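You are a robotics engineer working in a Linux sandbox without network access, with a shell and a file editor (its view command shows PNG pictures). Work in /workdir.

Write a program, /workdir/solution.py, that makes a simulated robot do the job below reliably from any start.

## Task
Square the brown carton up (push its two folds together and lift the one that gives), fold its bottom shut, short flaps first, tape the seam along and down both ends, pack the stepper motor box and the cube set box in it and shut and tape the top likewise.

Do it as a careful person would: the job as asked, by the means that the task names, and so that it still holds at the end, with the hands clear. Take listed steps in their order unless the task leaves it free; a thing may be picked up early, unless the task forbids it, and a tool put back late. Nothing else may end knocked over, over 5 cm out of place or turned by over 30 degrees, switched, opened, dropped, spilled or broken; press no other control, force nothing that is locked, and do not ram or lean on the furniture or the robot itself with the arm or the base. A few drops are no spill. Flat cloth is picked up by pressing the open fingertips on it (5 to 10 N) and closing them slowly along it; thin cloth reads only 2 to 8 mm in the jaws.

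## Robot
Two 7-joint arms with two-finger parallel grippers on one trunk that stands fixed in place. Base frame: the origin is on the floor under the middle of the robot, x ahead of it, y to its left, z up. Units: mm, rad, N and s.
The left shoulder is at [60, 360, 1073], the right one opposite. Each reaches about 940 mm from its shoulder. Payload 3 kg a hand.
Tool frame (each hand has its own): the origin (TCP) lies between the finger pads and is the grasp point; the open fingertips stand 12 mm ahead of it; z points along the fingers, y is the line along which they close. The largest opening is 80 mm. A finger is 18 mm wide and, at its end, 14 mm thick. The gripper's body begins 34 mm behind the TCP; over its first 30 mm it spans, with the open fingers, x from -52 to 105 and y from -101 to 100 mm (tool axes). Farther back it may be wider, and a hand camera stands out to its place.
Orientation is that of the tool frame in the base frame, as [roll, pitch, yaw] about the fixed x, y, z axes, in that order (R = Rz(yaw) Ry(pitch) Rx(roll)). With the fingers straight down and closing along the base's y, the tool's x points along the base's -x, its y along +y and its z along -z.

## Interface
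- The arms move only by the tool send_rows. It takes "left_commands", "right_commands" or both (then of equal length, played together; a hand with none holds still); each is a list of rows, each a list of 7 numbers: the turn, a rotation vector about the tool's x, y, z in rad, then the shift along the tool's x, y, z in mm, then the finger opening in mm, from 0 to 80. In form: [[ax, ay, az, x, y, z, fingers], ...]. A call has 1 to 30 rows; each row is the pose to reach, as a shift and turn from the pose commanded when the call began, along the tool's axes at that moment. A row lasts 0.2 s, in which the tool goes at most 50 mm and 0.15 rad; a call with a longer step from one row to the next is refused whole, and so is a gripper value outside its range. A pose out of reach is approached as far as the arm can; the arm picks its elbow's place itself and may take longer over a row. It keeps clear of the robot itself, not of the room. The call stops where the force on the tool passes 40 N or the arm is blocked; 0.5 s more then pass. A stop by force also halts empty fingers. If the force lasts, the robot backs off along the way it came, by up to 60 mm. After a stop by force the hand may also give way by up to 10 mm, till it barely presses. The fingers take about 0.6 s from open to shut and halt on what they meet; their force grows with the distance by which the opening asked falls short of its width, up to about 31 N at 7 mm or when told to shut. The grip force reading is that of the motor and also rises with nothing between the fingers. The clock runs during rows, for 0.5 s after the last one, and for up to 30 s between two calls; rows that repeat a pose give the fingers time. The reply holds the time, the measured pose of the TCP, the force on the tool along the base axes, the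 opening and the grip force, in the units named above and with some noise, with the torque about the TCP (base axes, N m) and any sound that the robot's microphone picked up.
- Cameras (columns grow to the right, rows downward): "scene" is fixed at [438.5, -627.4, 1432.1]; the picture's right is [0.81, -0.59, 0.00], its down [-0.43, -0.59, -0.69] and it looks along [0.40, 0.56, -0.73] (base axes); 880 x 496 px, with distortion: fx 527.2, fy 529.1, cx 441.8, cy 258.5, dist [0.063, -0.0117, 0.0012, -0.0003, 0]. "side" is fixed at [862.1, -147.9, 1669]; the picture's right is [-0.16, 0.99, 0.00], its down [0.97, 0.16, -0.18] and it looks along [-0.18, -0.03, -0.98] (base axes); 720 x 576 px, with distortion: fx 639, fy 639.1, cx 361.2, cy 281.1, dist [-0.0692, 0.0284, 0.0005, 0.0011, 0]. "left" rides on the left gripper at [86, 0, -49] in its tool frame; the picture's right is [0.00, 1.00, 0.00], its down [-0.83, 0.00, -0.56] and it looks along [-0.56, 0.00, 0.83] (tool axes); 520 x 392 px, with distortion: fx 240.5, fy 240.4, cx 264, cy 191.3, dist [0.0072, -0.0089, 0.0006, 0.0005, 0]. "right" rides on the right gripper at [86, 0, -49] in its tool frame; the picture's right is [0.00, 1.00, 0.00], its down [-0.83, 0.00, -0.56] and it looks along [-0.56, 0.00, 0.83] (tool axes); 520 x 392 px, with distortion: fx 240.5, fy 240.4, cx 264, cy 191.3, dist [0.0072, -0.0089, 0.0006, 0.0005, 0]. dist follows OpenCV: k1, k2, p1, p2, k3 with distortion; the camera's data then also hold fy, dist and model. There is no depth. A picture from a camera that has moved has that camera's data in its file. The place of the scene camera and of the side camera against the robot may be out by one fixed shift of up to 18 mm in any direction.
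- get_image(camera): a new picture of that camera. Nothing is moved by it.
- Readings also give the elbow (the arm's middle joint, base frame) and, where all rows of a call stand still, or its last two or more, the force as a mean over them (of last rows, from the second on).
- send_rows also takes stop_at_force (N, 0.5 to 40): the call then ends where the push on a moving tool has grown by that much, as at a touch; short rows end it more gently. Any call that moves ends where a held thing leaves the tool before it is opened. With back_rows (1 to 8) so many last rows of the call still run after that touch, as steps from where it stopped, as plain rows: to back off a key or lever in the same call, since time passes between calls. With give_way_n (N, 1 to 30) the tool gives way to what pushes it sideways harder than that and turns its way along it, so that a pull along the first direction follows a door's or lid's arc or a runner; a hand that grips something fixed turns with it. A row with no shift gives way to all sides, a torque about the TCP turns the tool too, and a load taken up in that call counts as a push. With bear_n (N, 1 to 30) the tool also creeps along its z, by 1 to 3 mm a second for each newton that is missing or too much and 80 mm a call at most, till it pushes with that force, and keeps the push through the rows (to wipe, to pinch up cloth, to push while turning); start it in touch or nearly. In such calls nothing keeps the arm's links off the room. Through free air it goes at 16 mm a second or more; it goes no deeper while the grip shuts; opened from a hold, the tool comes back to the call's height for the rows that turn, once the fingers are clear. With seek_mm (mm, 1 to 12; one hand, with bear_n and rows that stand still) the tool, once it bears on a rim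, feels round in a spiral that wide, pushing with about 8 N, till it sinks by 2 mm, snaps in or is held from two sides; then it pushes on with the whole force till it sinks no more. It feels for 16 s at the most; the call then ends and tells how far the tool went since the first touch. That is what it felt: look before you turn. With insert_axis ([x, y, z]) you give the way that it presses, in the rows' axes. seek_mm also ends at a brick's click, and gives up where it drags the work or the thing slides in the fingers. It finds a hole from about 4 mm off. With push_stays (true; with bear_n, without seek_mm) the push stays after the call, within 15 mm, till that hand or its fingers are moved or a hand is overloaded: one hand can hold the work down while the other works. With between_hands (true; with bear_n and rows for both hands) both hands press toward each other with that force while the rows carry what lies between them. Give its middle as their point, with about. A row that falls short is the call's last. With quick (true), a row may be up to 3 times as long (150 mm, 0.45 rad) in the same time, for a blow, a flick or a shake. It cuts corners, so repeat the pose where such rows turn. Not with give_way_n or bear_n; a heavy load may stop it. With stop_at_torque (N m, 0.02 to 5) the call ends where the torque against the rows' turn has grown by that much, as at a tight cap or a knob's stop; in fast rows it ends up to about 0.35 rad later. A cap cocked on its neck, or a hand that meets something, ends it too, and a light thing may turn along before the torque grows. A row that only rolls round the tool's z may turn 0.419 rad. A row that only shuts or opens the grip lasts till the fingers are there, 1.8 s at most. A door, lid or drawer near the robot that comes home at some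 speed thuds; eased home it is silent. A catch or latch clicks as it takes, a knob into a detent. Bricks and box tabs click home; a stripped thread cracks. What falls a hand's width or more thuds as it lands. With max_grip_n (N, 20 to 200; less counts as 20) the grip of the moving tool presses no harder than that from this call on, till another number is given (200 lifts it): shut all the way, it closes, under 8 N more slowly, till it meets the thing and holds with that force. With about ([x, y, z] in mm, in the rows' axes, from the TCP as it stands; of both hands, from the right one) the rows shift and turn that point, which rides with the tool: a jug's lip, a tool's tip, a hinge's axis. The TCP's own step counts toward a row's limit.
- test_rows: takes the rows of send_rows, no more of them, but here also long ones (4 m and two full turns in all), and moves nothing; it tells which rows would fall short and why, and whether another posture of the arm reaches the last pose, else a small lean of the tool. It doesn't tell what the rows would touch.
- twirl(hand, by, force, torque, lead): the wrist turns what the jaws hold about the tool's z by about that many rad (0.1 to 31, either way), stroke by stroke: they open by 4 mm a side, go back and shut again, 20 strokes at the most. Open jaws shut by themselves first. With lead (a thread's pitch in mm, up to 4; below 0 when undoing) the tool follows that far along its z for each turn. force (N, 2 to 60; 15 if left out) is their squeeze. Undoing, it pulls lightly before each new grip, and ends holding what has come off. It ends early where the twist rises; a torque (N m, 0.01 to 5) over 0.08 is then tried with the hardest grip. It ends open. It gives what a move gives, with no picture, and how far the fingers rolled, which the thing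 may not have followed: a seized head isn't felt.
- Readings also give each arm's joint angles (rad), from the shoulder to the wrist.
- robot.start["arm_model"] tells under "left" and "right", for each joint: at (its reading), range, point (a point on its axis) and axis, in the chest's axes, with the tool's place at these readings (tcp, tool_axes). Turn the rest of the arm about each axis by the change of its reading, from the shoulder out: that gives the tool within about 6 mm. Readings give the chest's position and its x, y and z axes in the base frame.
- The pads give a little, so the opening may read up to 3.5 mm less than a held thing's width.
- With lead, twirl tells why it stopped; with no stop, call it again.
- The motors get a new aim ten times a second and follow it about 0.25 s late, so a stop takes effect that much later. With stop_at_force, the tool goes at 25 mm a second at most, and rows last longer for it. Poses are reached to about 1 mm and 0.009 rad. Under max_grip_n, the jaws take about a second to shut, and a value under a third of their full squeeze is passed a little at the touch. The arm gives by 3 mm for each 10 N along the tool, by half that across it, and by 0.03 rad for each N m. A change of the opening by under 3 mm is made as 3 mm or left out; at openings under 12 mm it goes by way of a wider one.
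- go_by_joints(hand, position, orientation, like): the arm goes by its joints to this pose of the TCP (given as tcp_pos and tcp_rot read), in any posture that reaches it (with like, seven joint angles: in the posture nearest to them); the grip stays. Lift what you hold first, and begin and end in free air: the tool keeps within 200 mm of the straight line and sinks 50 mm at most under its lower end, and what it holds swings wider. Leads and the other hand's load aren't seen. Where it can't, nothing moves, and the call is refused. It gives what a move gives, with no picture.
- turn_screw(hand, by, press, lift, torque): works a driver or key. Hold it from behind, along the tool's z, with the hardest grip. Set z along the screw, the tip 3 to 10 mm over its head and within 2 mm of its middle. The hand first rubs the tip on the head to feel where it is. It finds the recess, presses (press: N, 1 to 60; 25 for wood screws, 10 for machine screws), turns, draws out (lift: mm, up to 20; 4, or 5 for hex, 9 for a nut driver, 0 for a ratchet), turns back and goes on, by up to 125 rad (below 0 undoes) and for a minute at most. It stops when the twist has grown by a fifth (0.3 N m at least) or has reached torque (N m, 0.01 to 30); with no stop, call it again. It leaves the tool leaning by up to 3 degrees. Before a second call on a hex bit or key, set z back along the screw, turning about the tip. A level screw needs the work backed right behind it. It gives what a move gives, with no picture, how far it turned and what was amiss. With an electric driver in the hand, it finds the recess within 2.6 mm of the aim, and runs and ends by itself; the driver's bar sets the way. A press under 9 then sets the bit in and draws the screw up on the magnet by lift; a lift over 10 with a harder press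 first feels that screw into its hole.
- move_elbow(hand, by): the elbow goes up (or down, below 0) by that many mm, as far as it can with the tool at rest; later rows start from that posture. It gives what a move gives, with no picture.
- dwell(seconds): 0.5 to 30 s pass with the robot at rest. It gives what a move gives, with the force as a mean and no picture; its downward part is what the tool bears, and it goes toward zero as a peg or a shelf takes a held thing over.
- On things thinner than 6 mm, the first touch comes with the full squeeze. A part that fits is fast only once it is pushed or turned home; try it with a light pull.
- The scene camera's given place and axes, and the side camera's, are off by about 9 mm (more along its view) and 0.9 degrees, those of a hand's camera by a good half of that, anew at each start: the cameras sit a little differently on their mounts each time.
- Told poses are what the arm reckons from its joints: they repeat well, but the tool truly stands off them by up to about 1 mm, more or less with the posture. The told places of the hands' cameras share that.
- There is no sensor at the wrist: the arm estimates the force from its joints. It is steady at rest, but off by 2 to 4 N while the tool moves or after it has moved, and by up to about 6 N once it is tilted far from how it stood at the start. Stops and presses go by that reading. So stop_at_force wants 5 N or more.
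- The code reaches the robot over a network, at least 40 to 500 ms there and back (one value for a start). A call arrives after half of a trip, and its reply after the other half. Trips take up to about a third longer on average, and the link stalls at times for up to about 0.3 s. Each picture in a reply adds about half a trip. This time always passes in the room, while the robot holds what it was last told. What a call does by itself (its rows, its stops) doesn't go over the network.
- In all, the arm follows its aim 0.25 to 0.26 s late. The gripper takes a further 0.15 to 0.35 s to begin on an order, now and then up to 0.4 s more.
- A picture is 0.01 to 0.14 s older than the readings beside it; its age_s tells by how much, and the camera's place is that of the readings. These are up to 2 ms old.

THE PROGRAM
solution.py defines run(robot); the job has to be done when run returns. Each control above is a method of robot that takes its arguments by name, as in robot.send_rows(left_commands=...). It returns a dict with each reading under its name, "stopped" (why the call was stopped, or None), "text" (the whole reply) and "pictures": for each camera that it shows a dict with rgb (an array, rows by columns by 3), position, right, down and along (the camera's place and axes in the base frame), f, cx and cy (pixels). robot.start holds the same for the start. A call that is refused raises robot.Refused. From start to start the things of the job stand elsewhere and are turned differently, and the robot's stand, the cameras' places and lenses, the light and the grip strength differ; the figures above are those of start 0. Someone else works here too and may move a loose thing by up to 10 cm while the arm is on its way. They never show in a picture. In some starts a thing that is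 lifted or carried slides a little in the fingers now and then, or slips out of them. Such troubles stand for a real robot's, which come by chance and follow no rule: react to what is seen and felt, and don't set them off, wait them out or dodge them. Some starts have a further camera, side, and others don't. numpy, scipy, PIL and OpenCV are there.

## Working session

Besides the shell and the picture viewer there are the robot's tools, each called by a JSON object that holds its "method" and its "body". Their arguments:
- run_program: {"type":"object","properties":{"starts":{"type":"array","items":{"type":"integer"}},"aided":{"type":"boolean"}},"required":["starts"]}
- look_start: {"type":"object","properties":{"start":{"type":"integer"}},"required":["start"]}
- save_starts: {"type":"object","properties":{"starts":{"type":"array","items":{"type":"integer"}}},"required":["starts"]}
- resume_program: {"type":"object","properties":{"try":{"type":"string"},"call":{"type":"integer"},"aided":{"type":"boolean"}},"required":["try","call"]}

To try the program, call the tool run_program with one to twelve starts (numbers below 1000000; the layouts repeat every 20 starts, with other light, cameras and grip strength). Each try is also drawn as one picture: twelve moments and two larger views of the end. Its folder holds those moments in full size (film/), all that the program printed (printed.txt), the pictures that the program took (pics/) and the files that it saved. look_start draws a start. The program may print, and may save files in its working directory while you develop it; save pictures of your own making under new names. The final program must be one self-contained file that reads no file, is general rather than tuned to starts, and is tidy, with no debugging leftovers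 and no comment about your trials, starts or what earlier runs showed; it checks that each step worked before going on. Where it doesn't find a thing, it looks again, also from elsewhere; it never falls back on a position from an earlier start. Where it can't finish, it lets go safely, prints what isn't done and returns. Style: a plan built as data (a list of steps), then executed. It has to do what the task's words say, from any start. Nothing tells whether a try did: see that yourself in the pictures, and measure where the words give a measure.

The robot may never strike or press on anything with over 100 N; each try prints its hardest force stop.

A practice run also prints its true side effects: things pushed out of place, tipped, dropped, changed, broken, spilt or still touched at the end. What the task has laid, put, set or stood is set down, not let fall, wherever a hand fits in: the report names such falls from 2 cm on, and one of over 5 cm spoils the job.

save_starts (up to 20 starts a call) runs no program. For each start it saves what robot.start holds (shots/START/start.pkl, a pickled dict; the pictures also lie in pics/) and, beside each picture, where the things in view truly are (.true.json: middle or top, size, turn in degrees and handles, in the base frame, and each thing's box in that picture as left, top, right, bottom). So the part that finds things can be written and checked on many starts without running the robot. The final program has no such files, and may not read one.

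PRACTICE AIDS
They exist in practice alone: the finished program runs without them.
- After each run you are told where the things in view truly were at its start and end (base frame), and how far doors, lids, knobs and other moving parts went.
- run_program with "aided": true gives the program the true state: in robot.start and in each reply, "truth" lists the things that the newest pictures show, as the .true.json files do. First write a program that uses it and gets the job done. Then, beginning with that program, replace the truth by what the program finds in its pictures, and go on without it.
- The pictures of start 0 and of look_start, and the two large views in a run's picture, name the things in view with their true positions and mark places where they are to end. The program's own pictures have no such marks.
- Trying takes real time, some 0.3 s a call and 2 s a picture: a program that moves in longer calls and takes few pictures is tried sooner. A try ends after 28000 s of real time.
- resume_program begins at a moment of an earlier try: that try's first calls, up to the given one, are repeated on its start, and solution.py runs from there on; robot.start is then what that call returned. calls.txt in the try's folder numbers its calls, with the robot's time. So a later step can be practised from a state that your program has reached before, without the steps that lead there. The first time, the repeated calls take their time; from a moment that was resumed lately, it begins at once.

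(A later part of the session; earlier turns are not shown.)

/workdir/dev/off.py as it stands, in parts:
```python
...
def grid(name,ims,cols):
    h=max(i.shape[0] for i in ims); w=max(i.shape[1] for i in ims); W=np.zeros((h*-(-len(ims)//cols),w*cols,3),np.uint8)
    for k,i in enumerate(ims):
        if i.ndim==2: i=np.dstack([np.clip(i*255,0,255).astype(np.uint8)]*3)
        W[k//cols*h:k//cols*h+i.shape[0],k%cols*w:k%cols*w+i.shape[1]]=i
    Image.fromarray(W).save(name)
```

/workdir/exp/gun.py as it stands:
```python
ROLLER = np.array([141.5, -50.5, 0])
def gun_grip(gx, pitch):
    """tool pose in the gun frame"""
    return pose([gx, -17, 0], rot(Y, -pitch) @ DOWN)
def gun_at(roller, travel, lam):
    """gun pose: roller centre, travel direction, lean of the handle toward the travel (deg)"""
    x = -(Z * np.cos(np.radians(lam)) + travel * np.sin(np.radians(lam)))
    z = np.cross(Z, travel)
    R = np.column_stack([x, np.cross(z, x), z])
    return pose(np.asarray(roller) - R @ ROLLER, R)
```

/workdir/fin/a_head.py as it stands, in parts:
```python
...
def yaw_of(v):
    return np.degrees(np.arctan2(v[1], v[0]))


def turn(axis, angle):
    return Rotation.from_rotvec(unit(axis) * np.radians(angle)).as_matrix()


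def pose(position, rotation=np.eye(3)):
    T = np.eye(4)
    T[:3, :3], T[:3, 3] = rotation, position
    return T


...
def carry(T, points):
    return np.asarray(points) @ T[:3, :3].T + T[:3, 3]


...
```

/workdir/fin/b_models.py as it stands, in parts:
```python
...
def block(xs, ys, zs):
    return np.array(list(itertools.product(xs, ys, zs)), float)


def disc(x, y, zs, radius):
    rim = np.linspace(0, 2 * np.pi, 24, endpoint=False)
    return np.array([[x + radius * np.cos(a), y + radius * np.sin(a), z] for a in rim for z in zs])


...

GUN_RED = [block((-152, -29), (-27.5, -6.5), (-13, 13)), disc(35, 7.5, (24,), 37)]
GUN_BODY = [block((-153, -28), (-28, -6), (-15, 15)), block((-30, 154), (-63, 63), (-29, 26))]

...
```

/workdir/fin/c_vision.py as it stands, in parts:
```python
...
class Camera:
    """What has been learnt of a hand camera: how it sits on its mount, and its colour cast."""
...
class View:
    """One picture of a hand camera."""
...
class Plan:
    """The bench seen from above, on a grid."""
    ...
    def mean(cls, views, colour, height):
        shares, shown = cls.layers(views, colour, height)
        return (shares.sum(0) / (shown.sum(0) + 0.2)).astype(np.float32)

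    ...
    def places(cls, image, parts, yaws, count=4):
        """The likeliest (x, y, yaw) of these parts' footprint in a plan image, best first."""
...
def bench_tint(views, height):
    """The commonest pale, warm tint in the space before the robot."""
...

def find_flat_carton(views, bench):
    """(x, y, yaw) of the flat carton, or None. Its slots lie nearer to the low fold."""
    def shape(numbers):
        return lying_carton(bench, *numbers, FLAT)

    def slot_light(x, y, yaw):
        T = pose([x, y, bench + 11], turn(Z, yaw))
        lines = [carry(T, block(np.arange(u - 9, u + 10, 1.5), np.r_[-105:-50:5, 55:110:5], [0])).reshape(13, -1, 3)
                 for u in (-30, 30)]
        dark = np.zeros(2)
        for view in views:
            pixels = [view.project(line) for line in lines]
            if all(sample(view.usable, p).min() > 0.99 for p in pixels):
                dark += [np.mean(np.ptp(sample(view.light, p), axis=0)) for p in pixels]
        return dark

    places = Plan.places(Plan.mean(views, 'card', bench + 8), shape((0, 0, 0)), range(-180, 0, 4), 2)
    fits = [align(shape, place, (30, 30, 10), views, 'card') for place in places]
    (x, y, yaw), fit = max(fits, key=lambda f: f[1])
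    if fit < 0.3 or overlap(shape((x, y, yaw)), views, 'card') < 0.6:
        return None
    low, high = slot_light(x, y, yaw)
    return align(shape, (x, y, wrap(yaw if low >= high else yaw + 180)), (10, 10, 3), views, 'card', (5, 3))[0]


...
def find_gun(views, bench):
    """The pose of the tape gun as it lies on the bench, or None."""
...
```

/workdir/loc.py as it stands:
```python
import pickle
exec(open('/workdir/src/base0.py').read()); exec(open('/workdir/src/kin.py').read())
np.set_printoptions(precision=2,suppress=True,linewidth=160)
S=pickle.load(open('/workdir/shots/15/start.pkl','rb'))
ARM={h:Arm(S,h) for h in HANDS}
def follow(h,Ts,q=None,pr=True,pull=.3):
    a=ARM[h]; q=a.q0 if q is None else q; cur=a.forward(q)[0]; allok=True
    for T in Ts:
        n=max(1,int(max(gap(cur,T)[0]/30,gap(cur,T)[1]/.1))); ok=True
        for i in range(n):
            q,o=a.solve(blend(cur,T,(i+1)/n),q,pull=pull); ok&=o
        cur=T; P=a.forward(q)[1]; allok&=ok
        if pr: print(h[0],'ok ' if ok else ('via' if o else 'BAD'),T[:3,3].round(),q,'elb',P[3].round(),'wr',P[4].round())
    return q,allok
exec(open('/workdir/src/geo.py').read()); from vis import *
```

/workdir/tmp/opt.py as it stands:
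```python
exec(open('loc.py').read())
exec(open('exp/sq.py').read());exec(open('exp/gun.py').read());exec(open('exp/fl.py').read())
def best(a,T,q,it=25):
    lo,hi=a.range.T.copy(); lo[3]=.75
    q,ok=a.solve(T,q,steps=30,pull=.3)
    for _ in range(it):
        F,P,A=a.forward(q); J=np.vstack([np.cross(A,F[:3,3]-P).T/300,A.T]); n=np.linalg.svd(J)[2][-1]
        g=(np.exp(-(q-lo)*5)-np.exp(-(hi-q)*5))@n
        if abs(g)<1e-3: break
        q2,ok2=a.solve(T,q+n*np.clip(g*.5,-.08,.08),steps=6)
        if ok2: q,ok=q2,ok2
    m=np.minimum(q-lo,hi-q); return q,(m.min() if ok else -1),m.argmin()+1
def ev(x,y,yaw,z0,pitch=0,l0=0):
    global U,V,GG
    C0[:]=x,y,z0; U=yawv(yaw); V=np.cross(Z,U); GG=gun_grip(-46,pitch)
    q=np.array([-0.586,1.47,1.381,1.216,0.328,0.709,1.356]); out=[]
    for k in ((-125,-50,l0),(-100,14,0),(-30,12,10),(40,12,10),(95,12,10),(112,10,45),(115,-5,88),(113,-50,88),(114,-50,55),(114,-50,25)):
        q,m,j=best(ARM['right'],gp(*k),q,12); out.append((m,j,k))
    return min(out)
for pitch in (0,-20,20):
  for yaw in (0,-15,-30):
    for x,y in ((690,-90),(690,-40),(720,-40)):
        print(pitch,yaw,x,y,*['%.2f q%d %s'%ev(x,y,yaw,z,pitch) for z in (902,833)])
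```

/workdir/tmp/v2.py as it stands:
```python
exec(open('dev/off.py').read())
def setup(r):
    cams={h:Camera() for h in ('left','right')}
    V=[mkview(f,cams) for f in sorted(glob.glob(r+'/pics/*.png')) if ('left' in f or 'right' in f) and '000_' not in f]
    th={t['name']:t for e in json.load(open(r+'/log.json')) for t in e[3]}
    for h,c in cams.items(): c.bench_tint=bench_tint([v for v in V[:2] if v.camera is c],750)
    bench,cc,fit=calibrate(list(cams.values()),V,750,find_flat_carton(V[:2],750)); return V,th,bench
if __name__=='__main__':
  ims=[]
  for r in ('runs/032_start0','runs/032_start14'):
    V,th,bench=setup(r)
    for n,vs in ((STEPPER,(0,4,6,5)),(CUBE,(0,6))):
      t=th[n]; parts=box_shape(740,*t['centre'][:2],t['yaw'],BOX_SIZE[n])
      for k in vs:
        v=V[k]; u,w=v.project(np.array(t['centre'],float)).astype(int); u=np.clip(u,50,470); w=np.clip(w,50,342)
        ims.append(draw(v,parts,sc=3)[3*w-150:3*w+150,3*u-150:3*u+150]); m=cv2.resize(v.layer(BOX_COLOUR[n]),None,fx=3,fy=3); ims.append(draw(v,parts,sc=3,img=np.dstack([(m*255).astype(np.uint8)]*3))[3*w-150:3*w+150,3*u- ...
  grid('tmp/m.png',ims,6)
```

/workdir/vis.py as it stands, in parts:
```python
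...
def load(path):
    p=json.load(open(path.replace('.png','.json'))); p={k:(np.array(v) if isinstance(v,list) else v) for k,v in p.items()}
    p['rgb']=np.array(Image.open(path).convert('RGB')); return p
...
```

View /workdir/tmp/m.png

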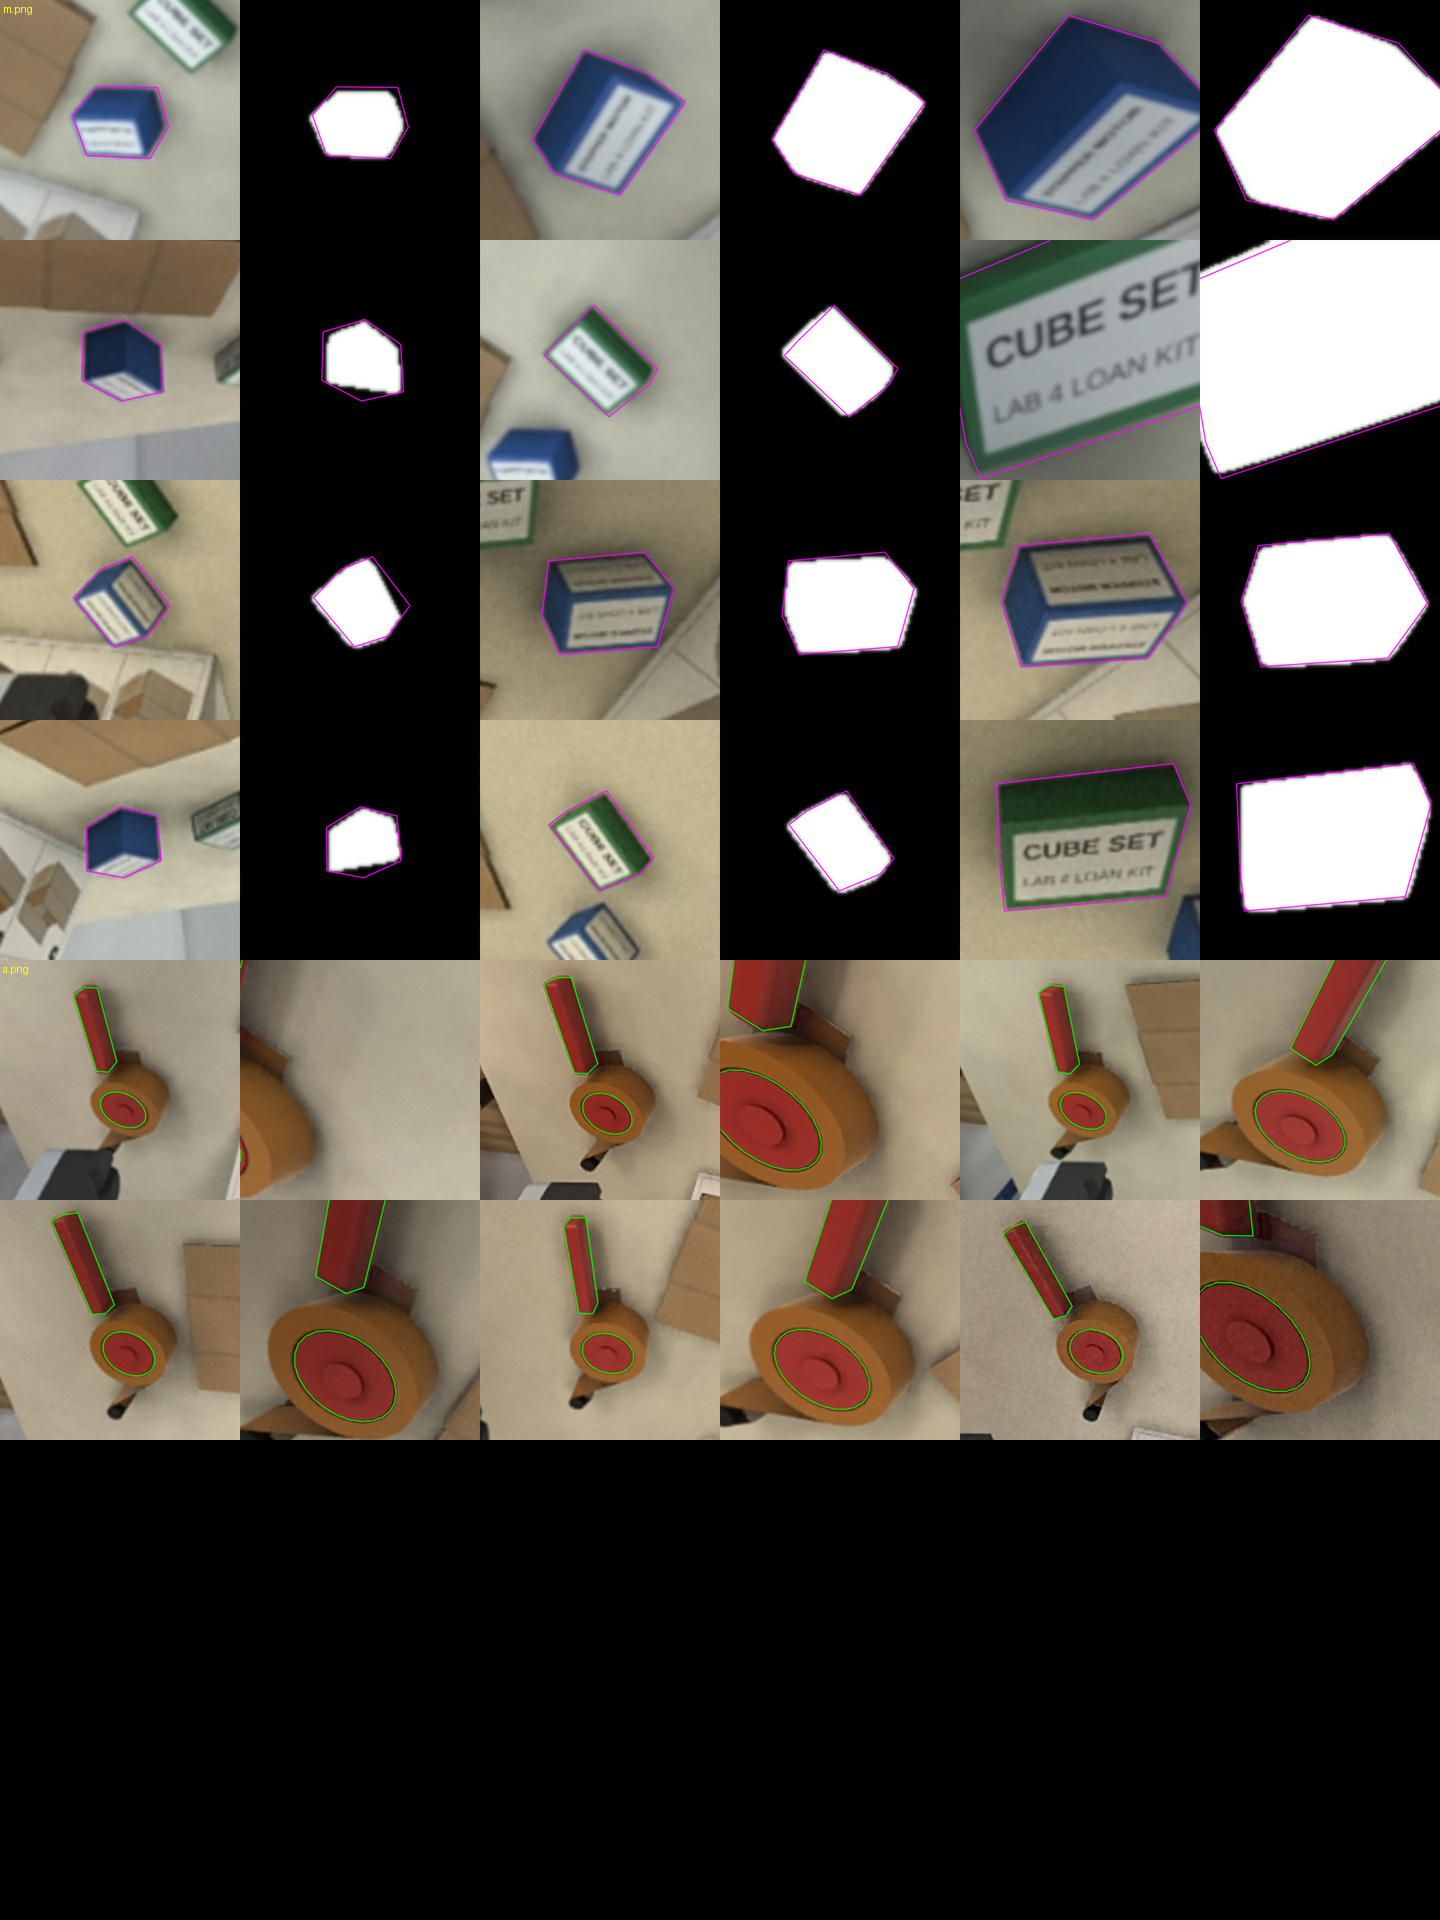

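```bash
cd /workdir; python - <<'E'
s=open('fin/b_models.py').read()
s=s.replace("GUN_RED = [block((-152, -29), (-27.5, -6.5), (-13, 13)), disc(35, 7.5, (24,), 37)]","GUN_RED = [block((-150.5, -24), (-26.5, -7), (-10.5, 15)), disc(36.2, 10, (25.3,), 36.4)]")
s=s.replace("block((-153, -28), (-28, -6), (-15, 15)), block((-30, 154), (-63, 63), (-29, 26))","block((-152, -24), (-28, -6), (-15, 16)), block((-30, 154), (-63, 65), (-29, 26))")
open('fin/b_models.py','w').write(s)
s=open('fin/c_vision.py').read()
s=s.replace('''def find_flat_carton(''','''def bench_edges(views, bench):
    """x of the bench's near edge and y of its left end."""
    top = (Plan.mean(views, 'bench', bench) > 0.6).astype(np.uint8)
    top = cv2.morphologyEx(top, cv2.MORPH_OPEN, np.ones((5, 5), np.uint8)).astype(bool)
    columns = top[:, (np.abs(Plan.ys) < 300) & top.any(0)]
    near = np.percentile(Plan.xs[columns.argmax(0)], 25)
    rows = top[(Plan.xs > near) & (Plan.xs < near + 280) & top.any(1)]
    return near, np.median(Plan.ys[::-1][rows[:, ::-1].argmax(1)])


def find_flat_carton(''')
open('fin/c_vision.py','w').write(s)
E
cat > tmp/v4.py <<'E'
exec(open('tmp/v2.py').read().split("if __name__")[0])
ims=[]
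for r in sorted(glob.glob('runs/032*')):
    V,th,bench=setup(r); print(r,bench_edges(V,bench)); ims.append(cv2.resize(Plan.mean(V,'bench',bench)[::-1,::-1],None,fx=1.5,fy=1.5))
    G=find_gun(V,bench); t=th.get('red tape gun'); print('    gun',t['centre'],t['yaw'],G[:2,3]-t['centre'][:2],round(yaw_of(G[:,0])-t['yaw'],1), np.hypot(*(carry(G,[-46,-17,0])[:2]-[60,-360])))
grid('tmp/m.png',ims,3)
E
python tmp/v4.py; cat > tmp/v5.py <<'E'
exec(open('dev/off.py').read())
for i in range(20):
    st=pickle.load(open(f'shots/{i}/start.pkl','rb')); V=[]
    for k in ('scene','side','right'):
        c=Camera(); v=View(st['pictures'][k],c,pose([0,0,-5000.]),80); c.bench_tint=bench_tint([v],740); v.usable[5:-5,5:-5]=1; V.append(v)
    p=Plan.places(Plan.mean(V,'red',785),GUN_RED,range(-30,40,3),1)[0]; G=pose([*p[:2],769],turn(Z,p[2]))
    print(i,p,round(np.hypot(*(carry(G,[-46,-17,0])[:2]-[60,-360]))))
E
python tmp/v5.py | sed 's/np.float64//g'
```

```text
runs/032_start0 (np.float64(590.0), np.float64(295.0))
    gun [843.0, -622.0, 769.0] 1.0 [-1.19 -0.28] -0.6 787.2298847194452
runs/032_start13 (np.float64(540.0), np.float64(345.0))
    gun [778.0, -628.0, 769.0] 2.0 [1.08 1.54] 0.5 731.8413969394599
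runs/032_start14 (np.float64(540.0), np.float64(295.0))
    gun [824.0, -659.0, 769.0] -4.0 [0.68 0.46] -0.5 782.3637098404262
runs/032_start19 (np.float64(540.0), np.float64(350.0))
    gun [744.0, -586.0, 769.0] 10.0 [ 1.25 -0.41] 0.3 690.4110119625653
runs/032_start4 (np.float64(590.0), np.float64(395.0))
    gun [804.0, -451.0, 769.0] 4.0 [-0.65  0.46] -0.2 707.2623058671983
runs/032_start8 (np.float64(545.0), np.float64(395.0))
    gun [760.0, -493.0, 769.0] 22.0 [0.53 1.2 ] 1.1 685.1861284465627
0 [(845.0), (-625.0), -9] 786
1 [(760.0), (-540.0), 9] 688
2 [(330.0), (-850.0), 39] 586
3 [(790.0), (-570.0), 15] 730
4 [(820.0), (-440.0), 3] 722
5 [(835.0), (-645.0), -6] 786
6 [(805.0), (-585.0), 3] 741
7 [(835.0), (-545.0), 12] 763
8 [(770.0), (-500.0), 15] 691
9 [(815.0), (-500.0), 3] 728
10 [(815.0), (-535.0), 9] 740
11 [(750.0), (-430.0), 3] 651
12 [(810.0), (-520.0), 0] 726
13 [(770.0), (-630.0), 0] 723
14 [(840.0), (-665.0), -9] 797
15 [(855.0), (-495.0), 3] 766
16 [(815.0), (-680.0), 3] 787
17 [(810.0), (-585.0), -12] 739
18 [(850.0), (-570.0), 0] 778
19 [(745.0), (-590.0), 3] 687
```

View /workdir/tmp/m.png

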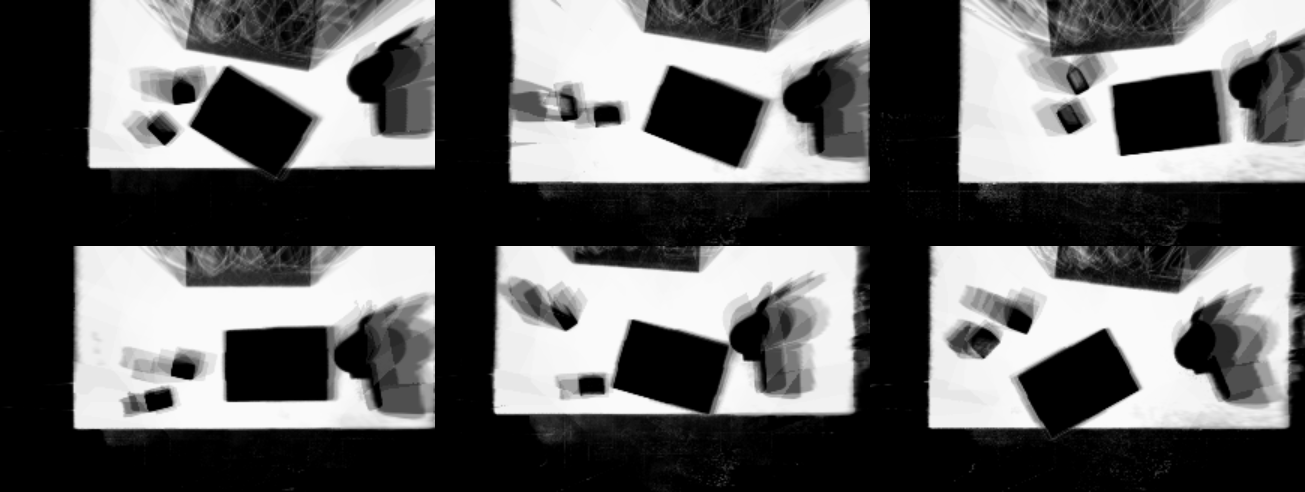

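```bash
cd /workdir
head -32 runs/021_start15/printed.txt | cut -c1-120; echo; cut -c1-130 runs/022_start15/printed.txt; grep -h ready runs/018_start15/printed.txt | cut -c1-200; sed -i 's/for pitch in (0,-20,20)/for pitch in (0,10)/; s/for yaw in (0,-15,-30)/for yaw in (-15,-20)/; s/((690,-90),(690,-40),(720,-40))/((690,-90),(690,-45),(710,-60))/' tmp/opt.py; python -W ignore tmp/opt.py
```

```text
81 -111 -25 0 |-114.6 -25.2 tq-0.24 Fz-5.7 o21.8 
88 -110 -25 0 |-114.3 -26.0 tq-0.52 Fz-5.7 o21.8 
95 -109 -25 0 |-113.8 -25.0 tq-0.49 Fz-6.1 o21.8 
102 -108 -25 0 |-113.8 -25.9 tq-0.42 Fz-6.4 o21.8 
106 -106 -40 0 |-113.1 -40.5 tq-0.59 Fz-4.5 o21.8 rip
109 -106 -25 0 |-112.7 -25.7 tq-0.68 Fz-8.0 o21.8 rip
110 -106 -20 0 |-112.4 -20.1 tq-0.63 Fz-8.5 o21.8 
111 -106 -15 0 |-112.3 -14.9 tq-0.50 Fz-7.4 o21.8 
112 -106 -10 0 |-112.3 -10.0 tq-0.54 Fz-8.0 o21.8 
113 -106 -5 0 |-112.2 -5.2 tq-0.61 Fz-7.9 o21.8 rip
115 -106 0 0 |-111.9 0.2 tq-0.49 Fz-5.1 o21.8 
116 -106 4 0 |-109.7 4.5 tq-0.31 Fz-3.4 o21.8 
117 -105 8 0 |-106.2 8.1 tq-0.04 Fz-4.8 o21.8 
118 -104 11 0 |-104.6 11.1 tq0.01 Fz-5.8 o21.8 
119 -102 13 0 |-102.6 13.2 tq0.04 Fz-5.1 o21.8 
120 -99.0 14.5 0.0 |-99.7 14.4 tq0.03 Fz-5.1 o21.8 
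122 -96.0 14.5 0.0 |-96.7 14.8 tq0.04 Fz-5.1 o21.8 
123 -92.0 14.5 0.0 |-92.2 14.7 tq0.07 Fz-4.4 o21.8 
124 -91.0 13.5 0.0 |-91.3 14.2 tq0.09 Fz-2.3 o21.8 
125 -91.0 12.5 0.0 |-91.3 14.1 tq0.09 Fz2.2 o21.8 rip
126 -85.0 12.5 0.0 |-85.7 14.2 tq0.12 Fz2.2 o21.8 
127 -80.0 12.5 0.0 |-80.4 14.3 tq0.14 Fz3.0 o21.8 rip
128 -75.0 12.5 0.0 |-75.0 14.3 tq0.11 Fz3.2 o21.8 
129 -70.0 12.5 0.0 |-70.8 14.1 tq0.15 Fz3.3 o21.8 
130 -65.0 12.5 0.0 |-65.3 14.1 tq0.21 Fz3.2 o21.8 rip
131 -60.0 12.5 0.0 |-60.4 14.2 tq0.16 Fz2.9 o21.8 
132 -55.0 12.5 0.0 |-55.1 14.0 tq0.28 Fz2.3 o21.8 
133 -50.0 12.5 0.0 |-50.9 14.2 tq0.23 Fz1.8 o21.8 
134 -45.0 12.5 0.0 |-45.6 14.2 tq0.24 Fz3.5 o21.8 rip
135 -40.0 12.5 0.0 |-40.8 14.1 tq0.18 Fz3.6 o21.8 
    [723.0, -25.0, 856.0] y166.0 t90 rbf=95 rw=88 kbf=90 fbf=90 bw=91 lbf=96 rtf=0 ktf=0 lw=88 ltf=0

137 -40.0 11.5 0.0 |-39.5 14.0 tq0.21 Fs-3.0 Fz7.9 o21.8 
138 -25.0 11.5 0.0 |-25.0 14.0 tq0.17 Fs-3.3 Fz8.0 o21.8 rip
139 -10.0 11.5 0.0 |-10.0 14.1 tq0.17 Fs-3.9 Fz10.0 o21.8 rip
[723.0, -25.0, 856.0] y166.0 t90 kb=90 fb=90 lb=96 lw=88 rb=95 rw=88
143 [3.2 0.4 1.3] [3.2 2.2 9.5] [723.0, -25.0, 856.0] y166.0 t90 kb=90 fb=90 lb=96 lw=88 rb=95 rw=88
145 5.0 11.5 10.0 |2.2 14.0 tq-0.29 Fs-4.0 Fz9.5 o21.8 rip
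146 20.0 11.5 20.0 |15.7 13.6 tq-0.37 Fs-1.7 Fz6.7 o21.8 
147 35.0 11.5 30.0 |31.2 13.3 tq-0.56 Fs-3.3 Fz6.2 o21.8 rip
148 50.0 11.5 40.0 |46.4 13.1 tq-0.51 Fs-0.6 Fz5.1 o21.8 rip
149 65.0 11.5 50.0 |63.3 12.7 tq-0.30 Fs0.1 Fz1.7 o21.8 rip
150 80.0 11.5 60.0 |79.1 12.2 tq-0.25 Fs-1.1 Fz1.9 o21.8 rip
151 92.0 11.5 60.0 |90.5 12.1 tq-0.23 Fs-1.6 Fz1.7 o21.8 rip
[723.0, -25.0, 856.0] y166.0 t90 kb=90 fb=90 lb=96 lw=88 rb=95 rw=88 [-1.077  1.642  1.466  2.717 -0.065 -0.335  0.445]
153 98 12 60 |96.8 12.3 tq-0.53 Fs-0.6 Fz3.0 o21.8 
154 104 10 70 |103.3 10.3 tq-0.48 Fs-2.2 Fz0.4 o22.2 
155 109 6 80 |111.0 3.2 tq-0.16 Fs4.1 Fz2.3 o22.2 
156 112 0 90 |112.3 0.7 tq-0.60 Fs1.9 Fz2.5 o22.2 
157 113 -8 90 |113.4 -14.5 tq0.49 Fs1.1 Fz-4.1 o22.2 rip
158 113 -20 90 |113.6 -23.7 tq0.56 Fs2.6 Fz-1.5 o22.2 
159 113 -35 90 |113.5 -37.8 tq0.41 Fs4.1 Fz-3.4 o22.2 
160 113 -50 90 |113.5 -52.7 tq0.38 Fs3.2 Fz-2.5 o22.2 
[-0.937  1.73   0.892  2.581 -1.052 -0.494  0.428]
163 114 -50 70 |113.2 -50.9 tq0.30 Fs1.5 Fz-4.7 o22.2 
164 114 -50 55 |112.7 -50.9 tq0.26 Fs0.3 Fz-5.8 o22.2 
165 114 -50 45 |113.6 -51.7 tq0.21 Fs0.3 Fz-5.8 o22.2 
166 114 -50 35 |113.6 -52.1 tq0.37 Fs2.1 Fz-5.1 o22.2 snap
168 120 -50 35 |119.0 -52.1 tq0.22 Fs-1.2 Fz-4.2 o22.2 
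169 130 -50 35 |128.8 -52.0 tq0.23 Fs-2.7 Fz-4.3 o22.2 
170 145 -50 35 |144.0 -52.2 tq0.26 Fs-1.6 Fz-5.2 o22.2 
171 160 -50 35 |158.9 -52.3 tq0.28 Fs-1.3 Fz-4.0 o22.2 
[724.0, -23.0, 856.0] y168.0 t90 kb=90 fb=90 lb=96 lw=88 rb=95 rw=88
74 ready F [ 0.5 -0.  -5.6] tq 0.01 o 21.8 rol [-133.4    0.3  -60.2] L [1.0, 0.6, 7.4] dG [ 1. -1. -1.] [724.0, -26.0, 856.0] 165.0
0 -15 690 -90 0.33 q4 (115, -5, 88) 0.43 q4 (115, -5, 88)
0 -15 690 -45 0.42 q4 (115, -5, 88) 0.47 q4 (-125, -50, 0)
0 -15 710 -60 0.39 q4 (-125, -50, 0) 0.34 q4 (-125, -50, 0)
0 -20 690 -90 0.37 q4 (115, -5, 88) 0.47 q4 (115, -5, 88)
0 -20 690 -45 0.36 q5 (115, -5, 88) 0.46 q5 (115, -5, 88)
0 -20 710 -60 0.43 q5 (115, -5, 88) 0.47 q4 (-125, -50, 0)
10 -15 690 -90 0.27 q4 (115, -5, 88) 0.38 q4 (115, -5, 88)
10 -15 690 -45 0.25 q5 (115, -5, 88) 0.38 q5 (115, -5, 88)
10 -15 710 -60 0.32 q5 (115, -5, 88) 0.37 q4 (-125, -50, 0)
10 -20 690 -90 0.18 q5 (115, -5, 88) 0.33 q5 (115, -5, 88)
10 -20 690 -45 0.13 q5 (115, -5, 88) 0.26 q5 (115, -5, 88)
10 -20 710 -60 0.17 q5 (115, -5, 88) 0.30 q5 (115, -5, 88)
```

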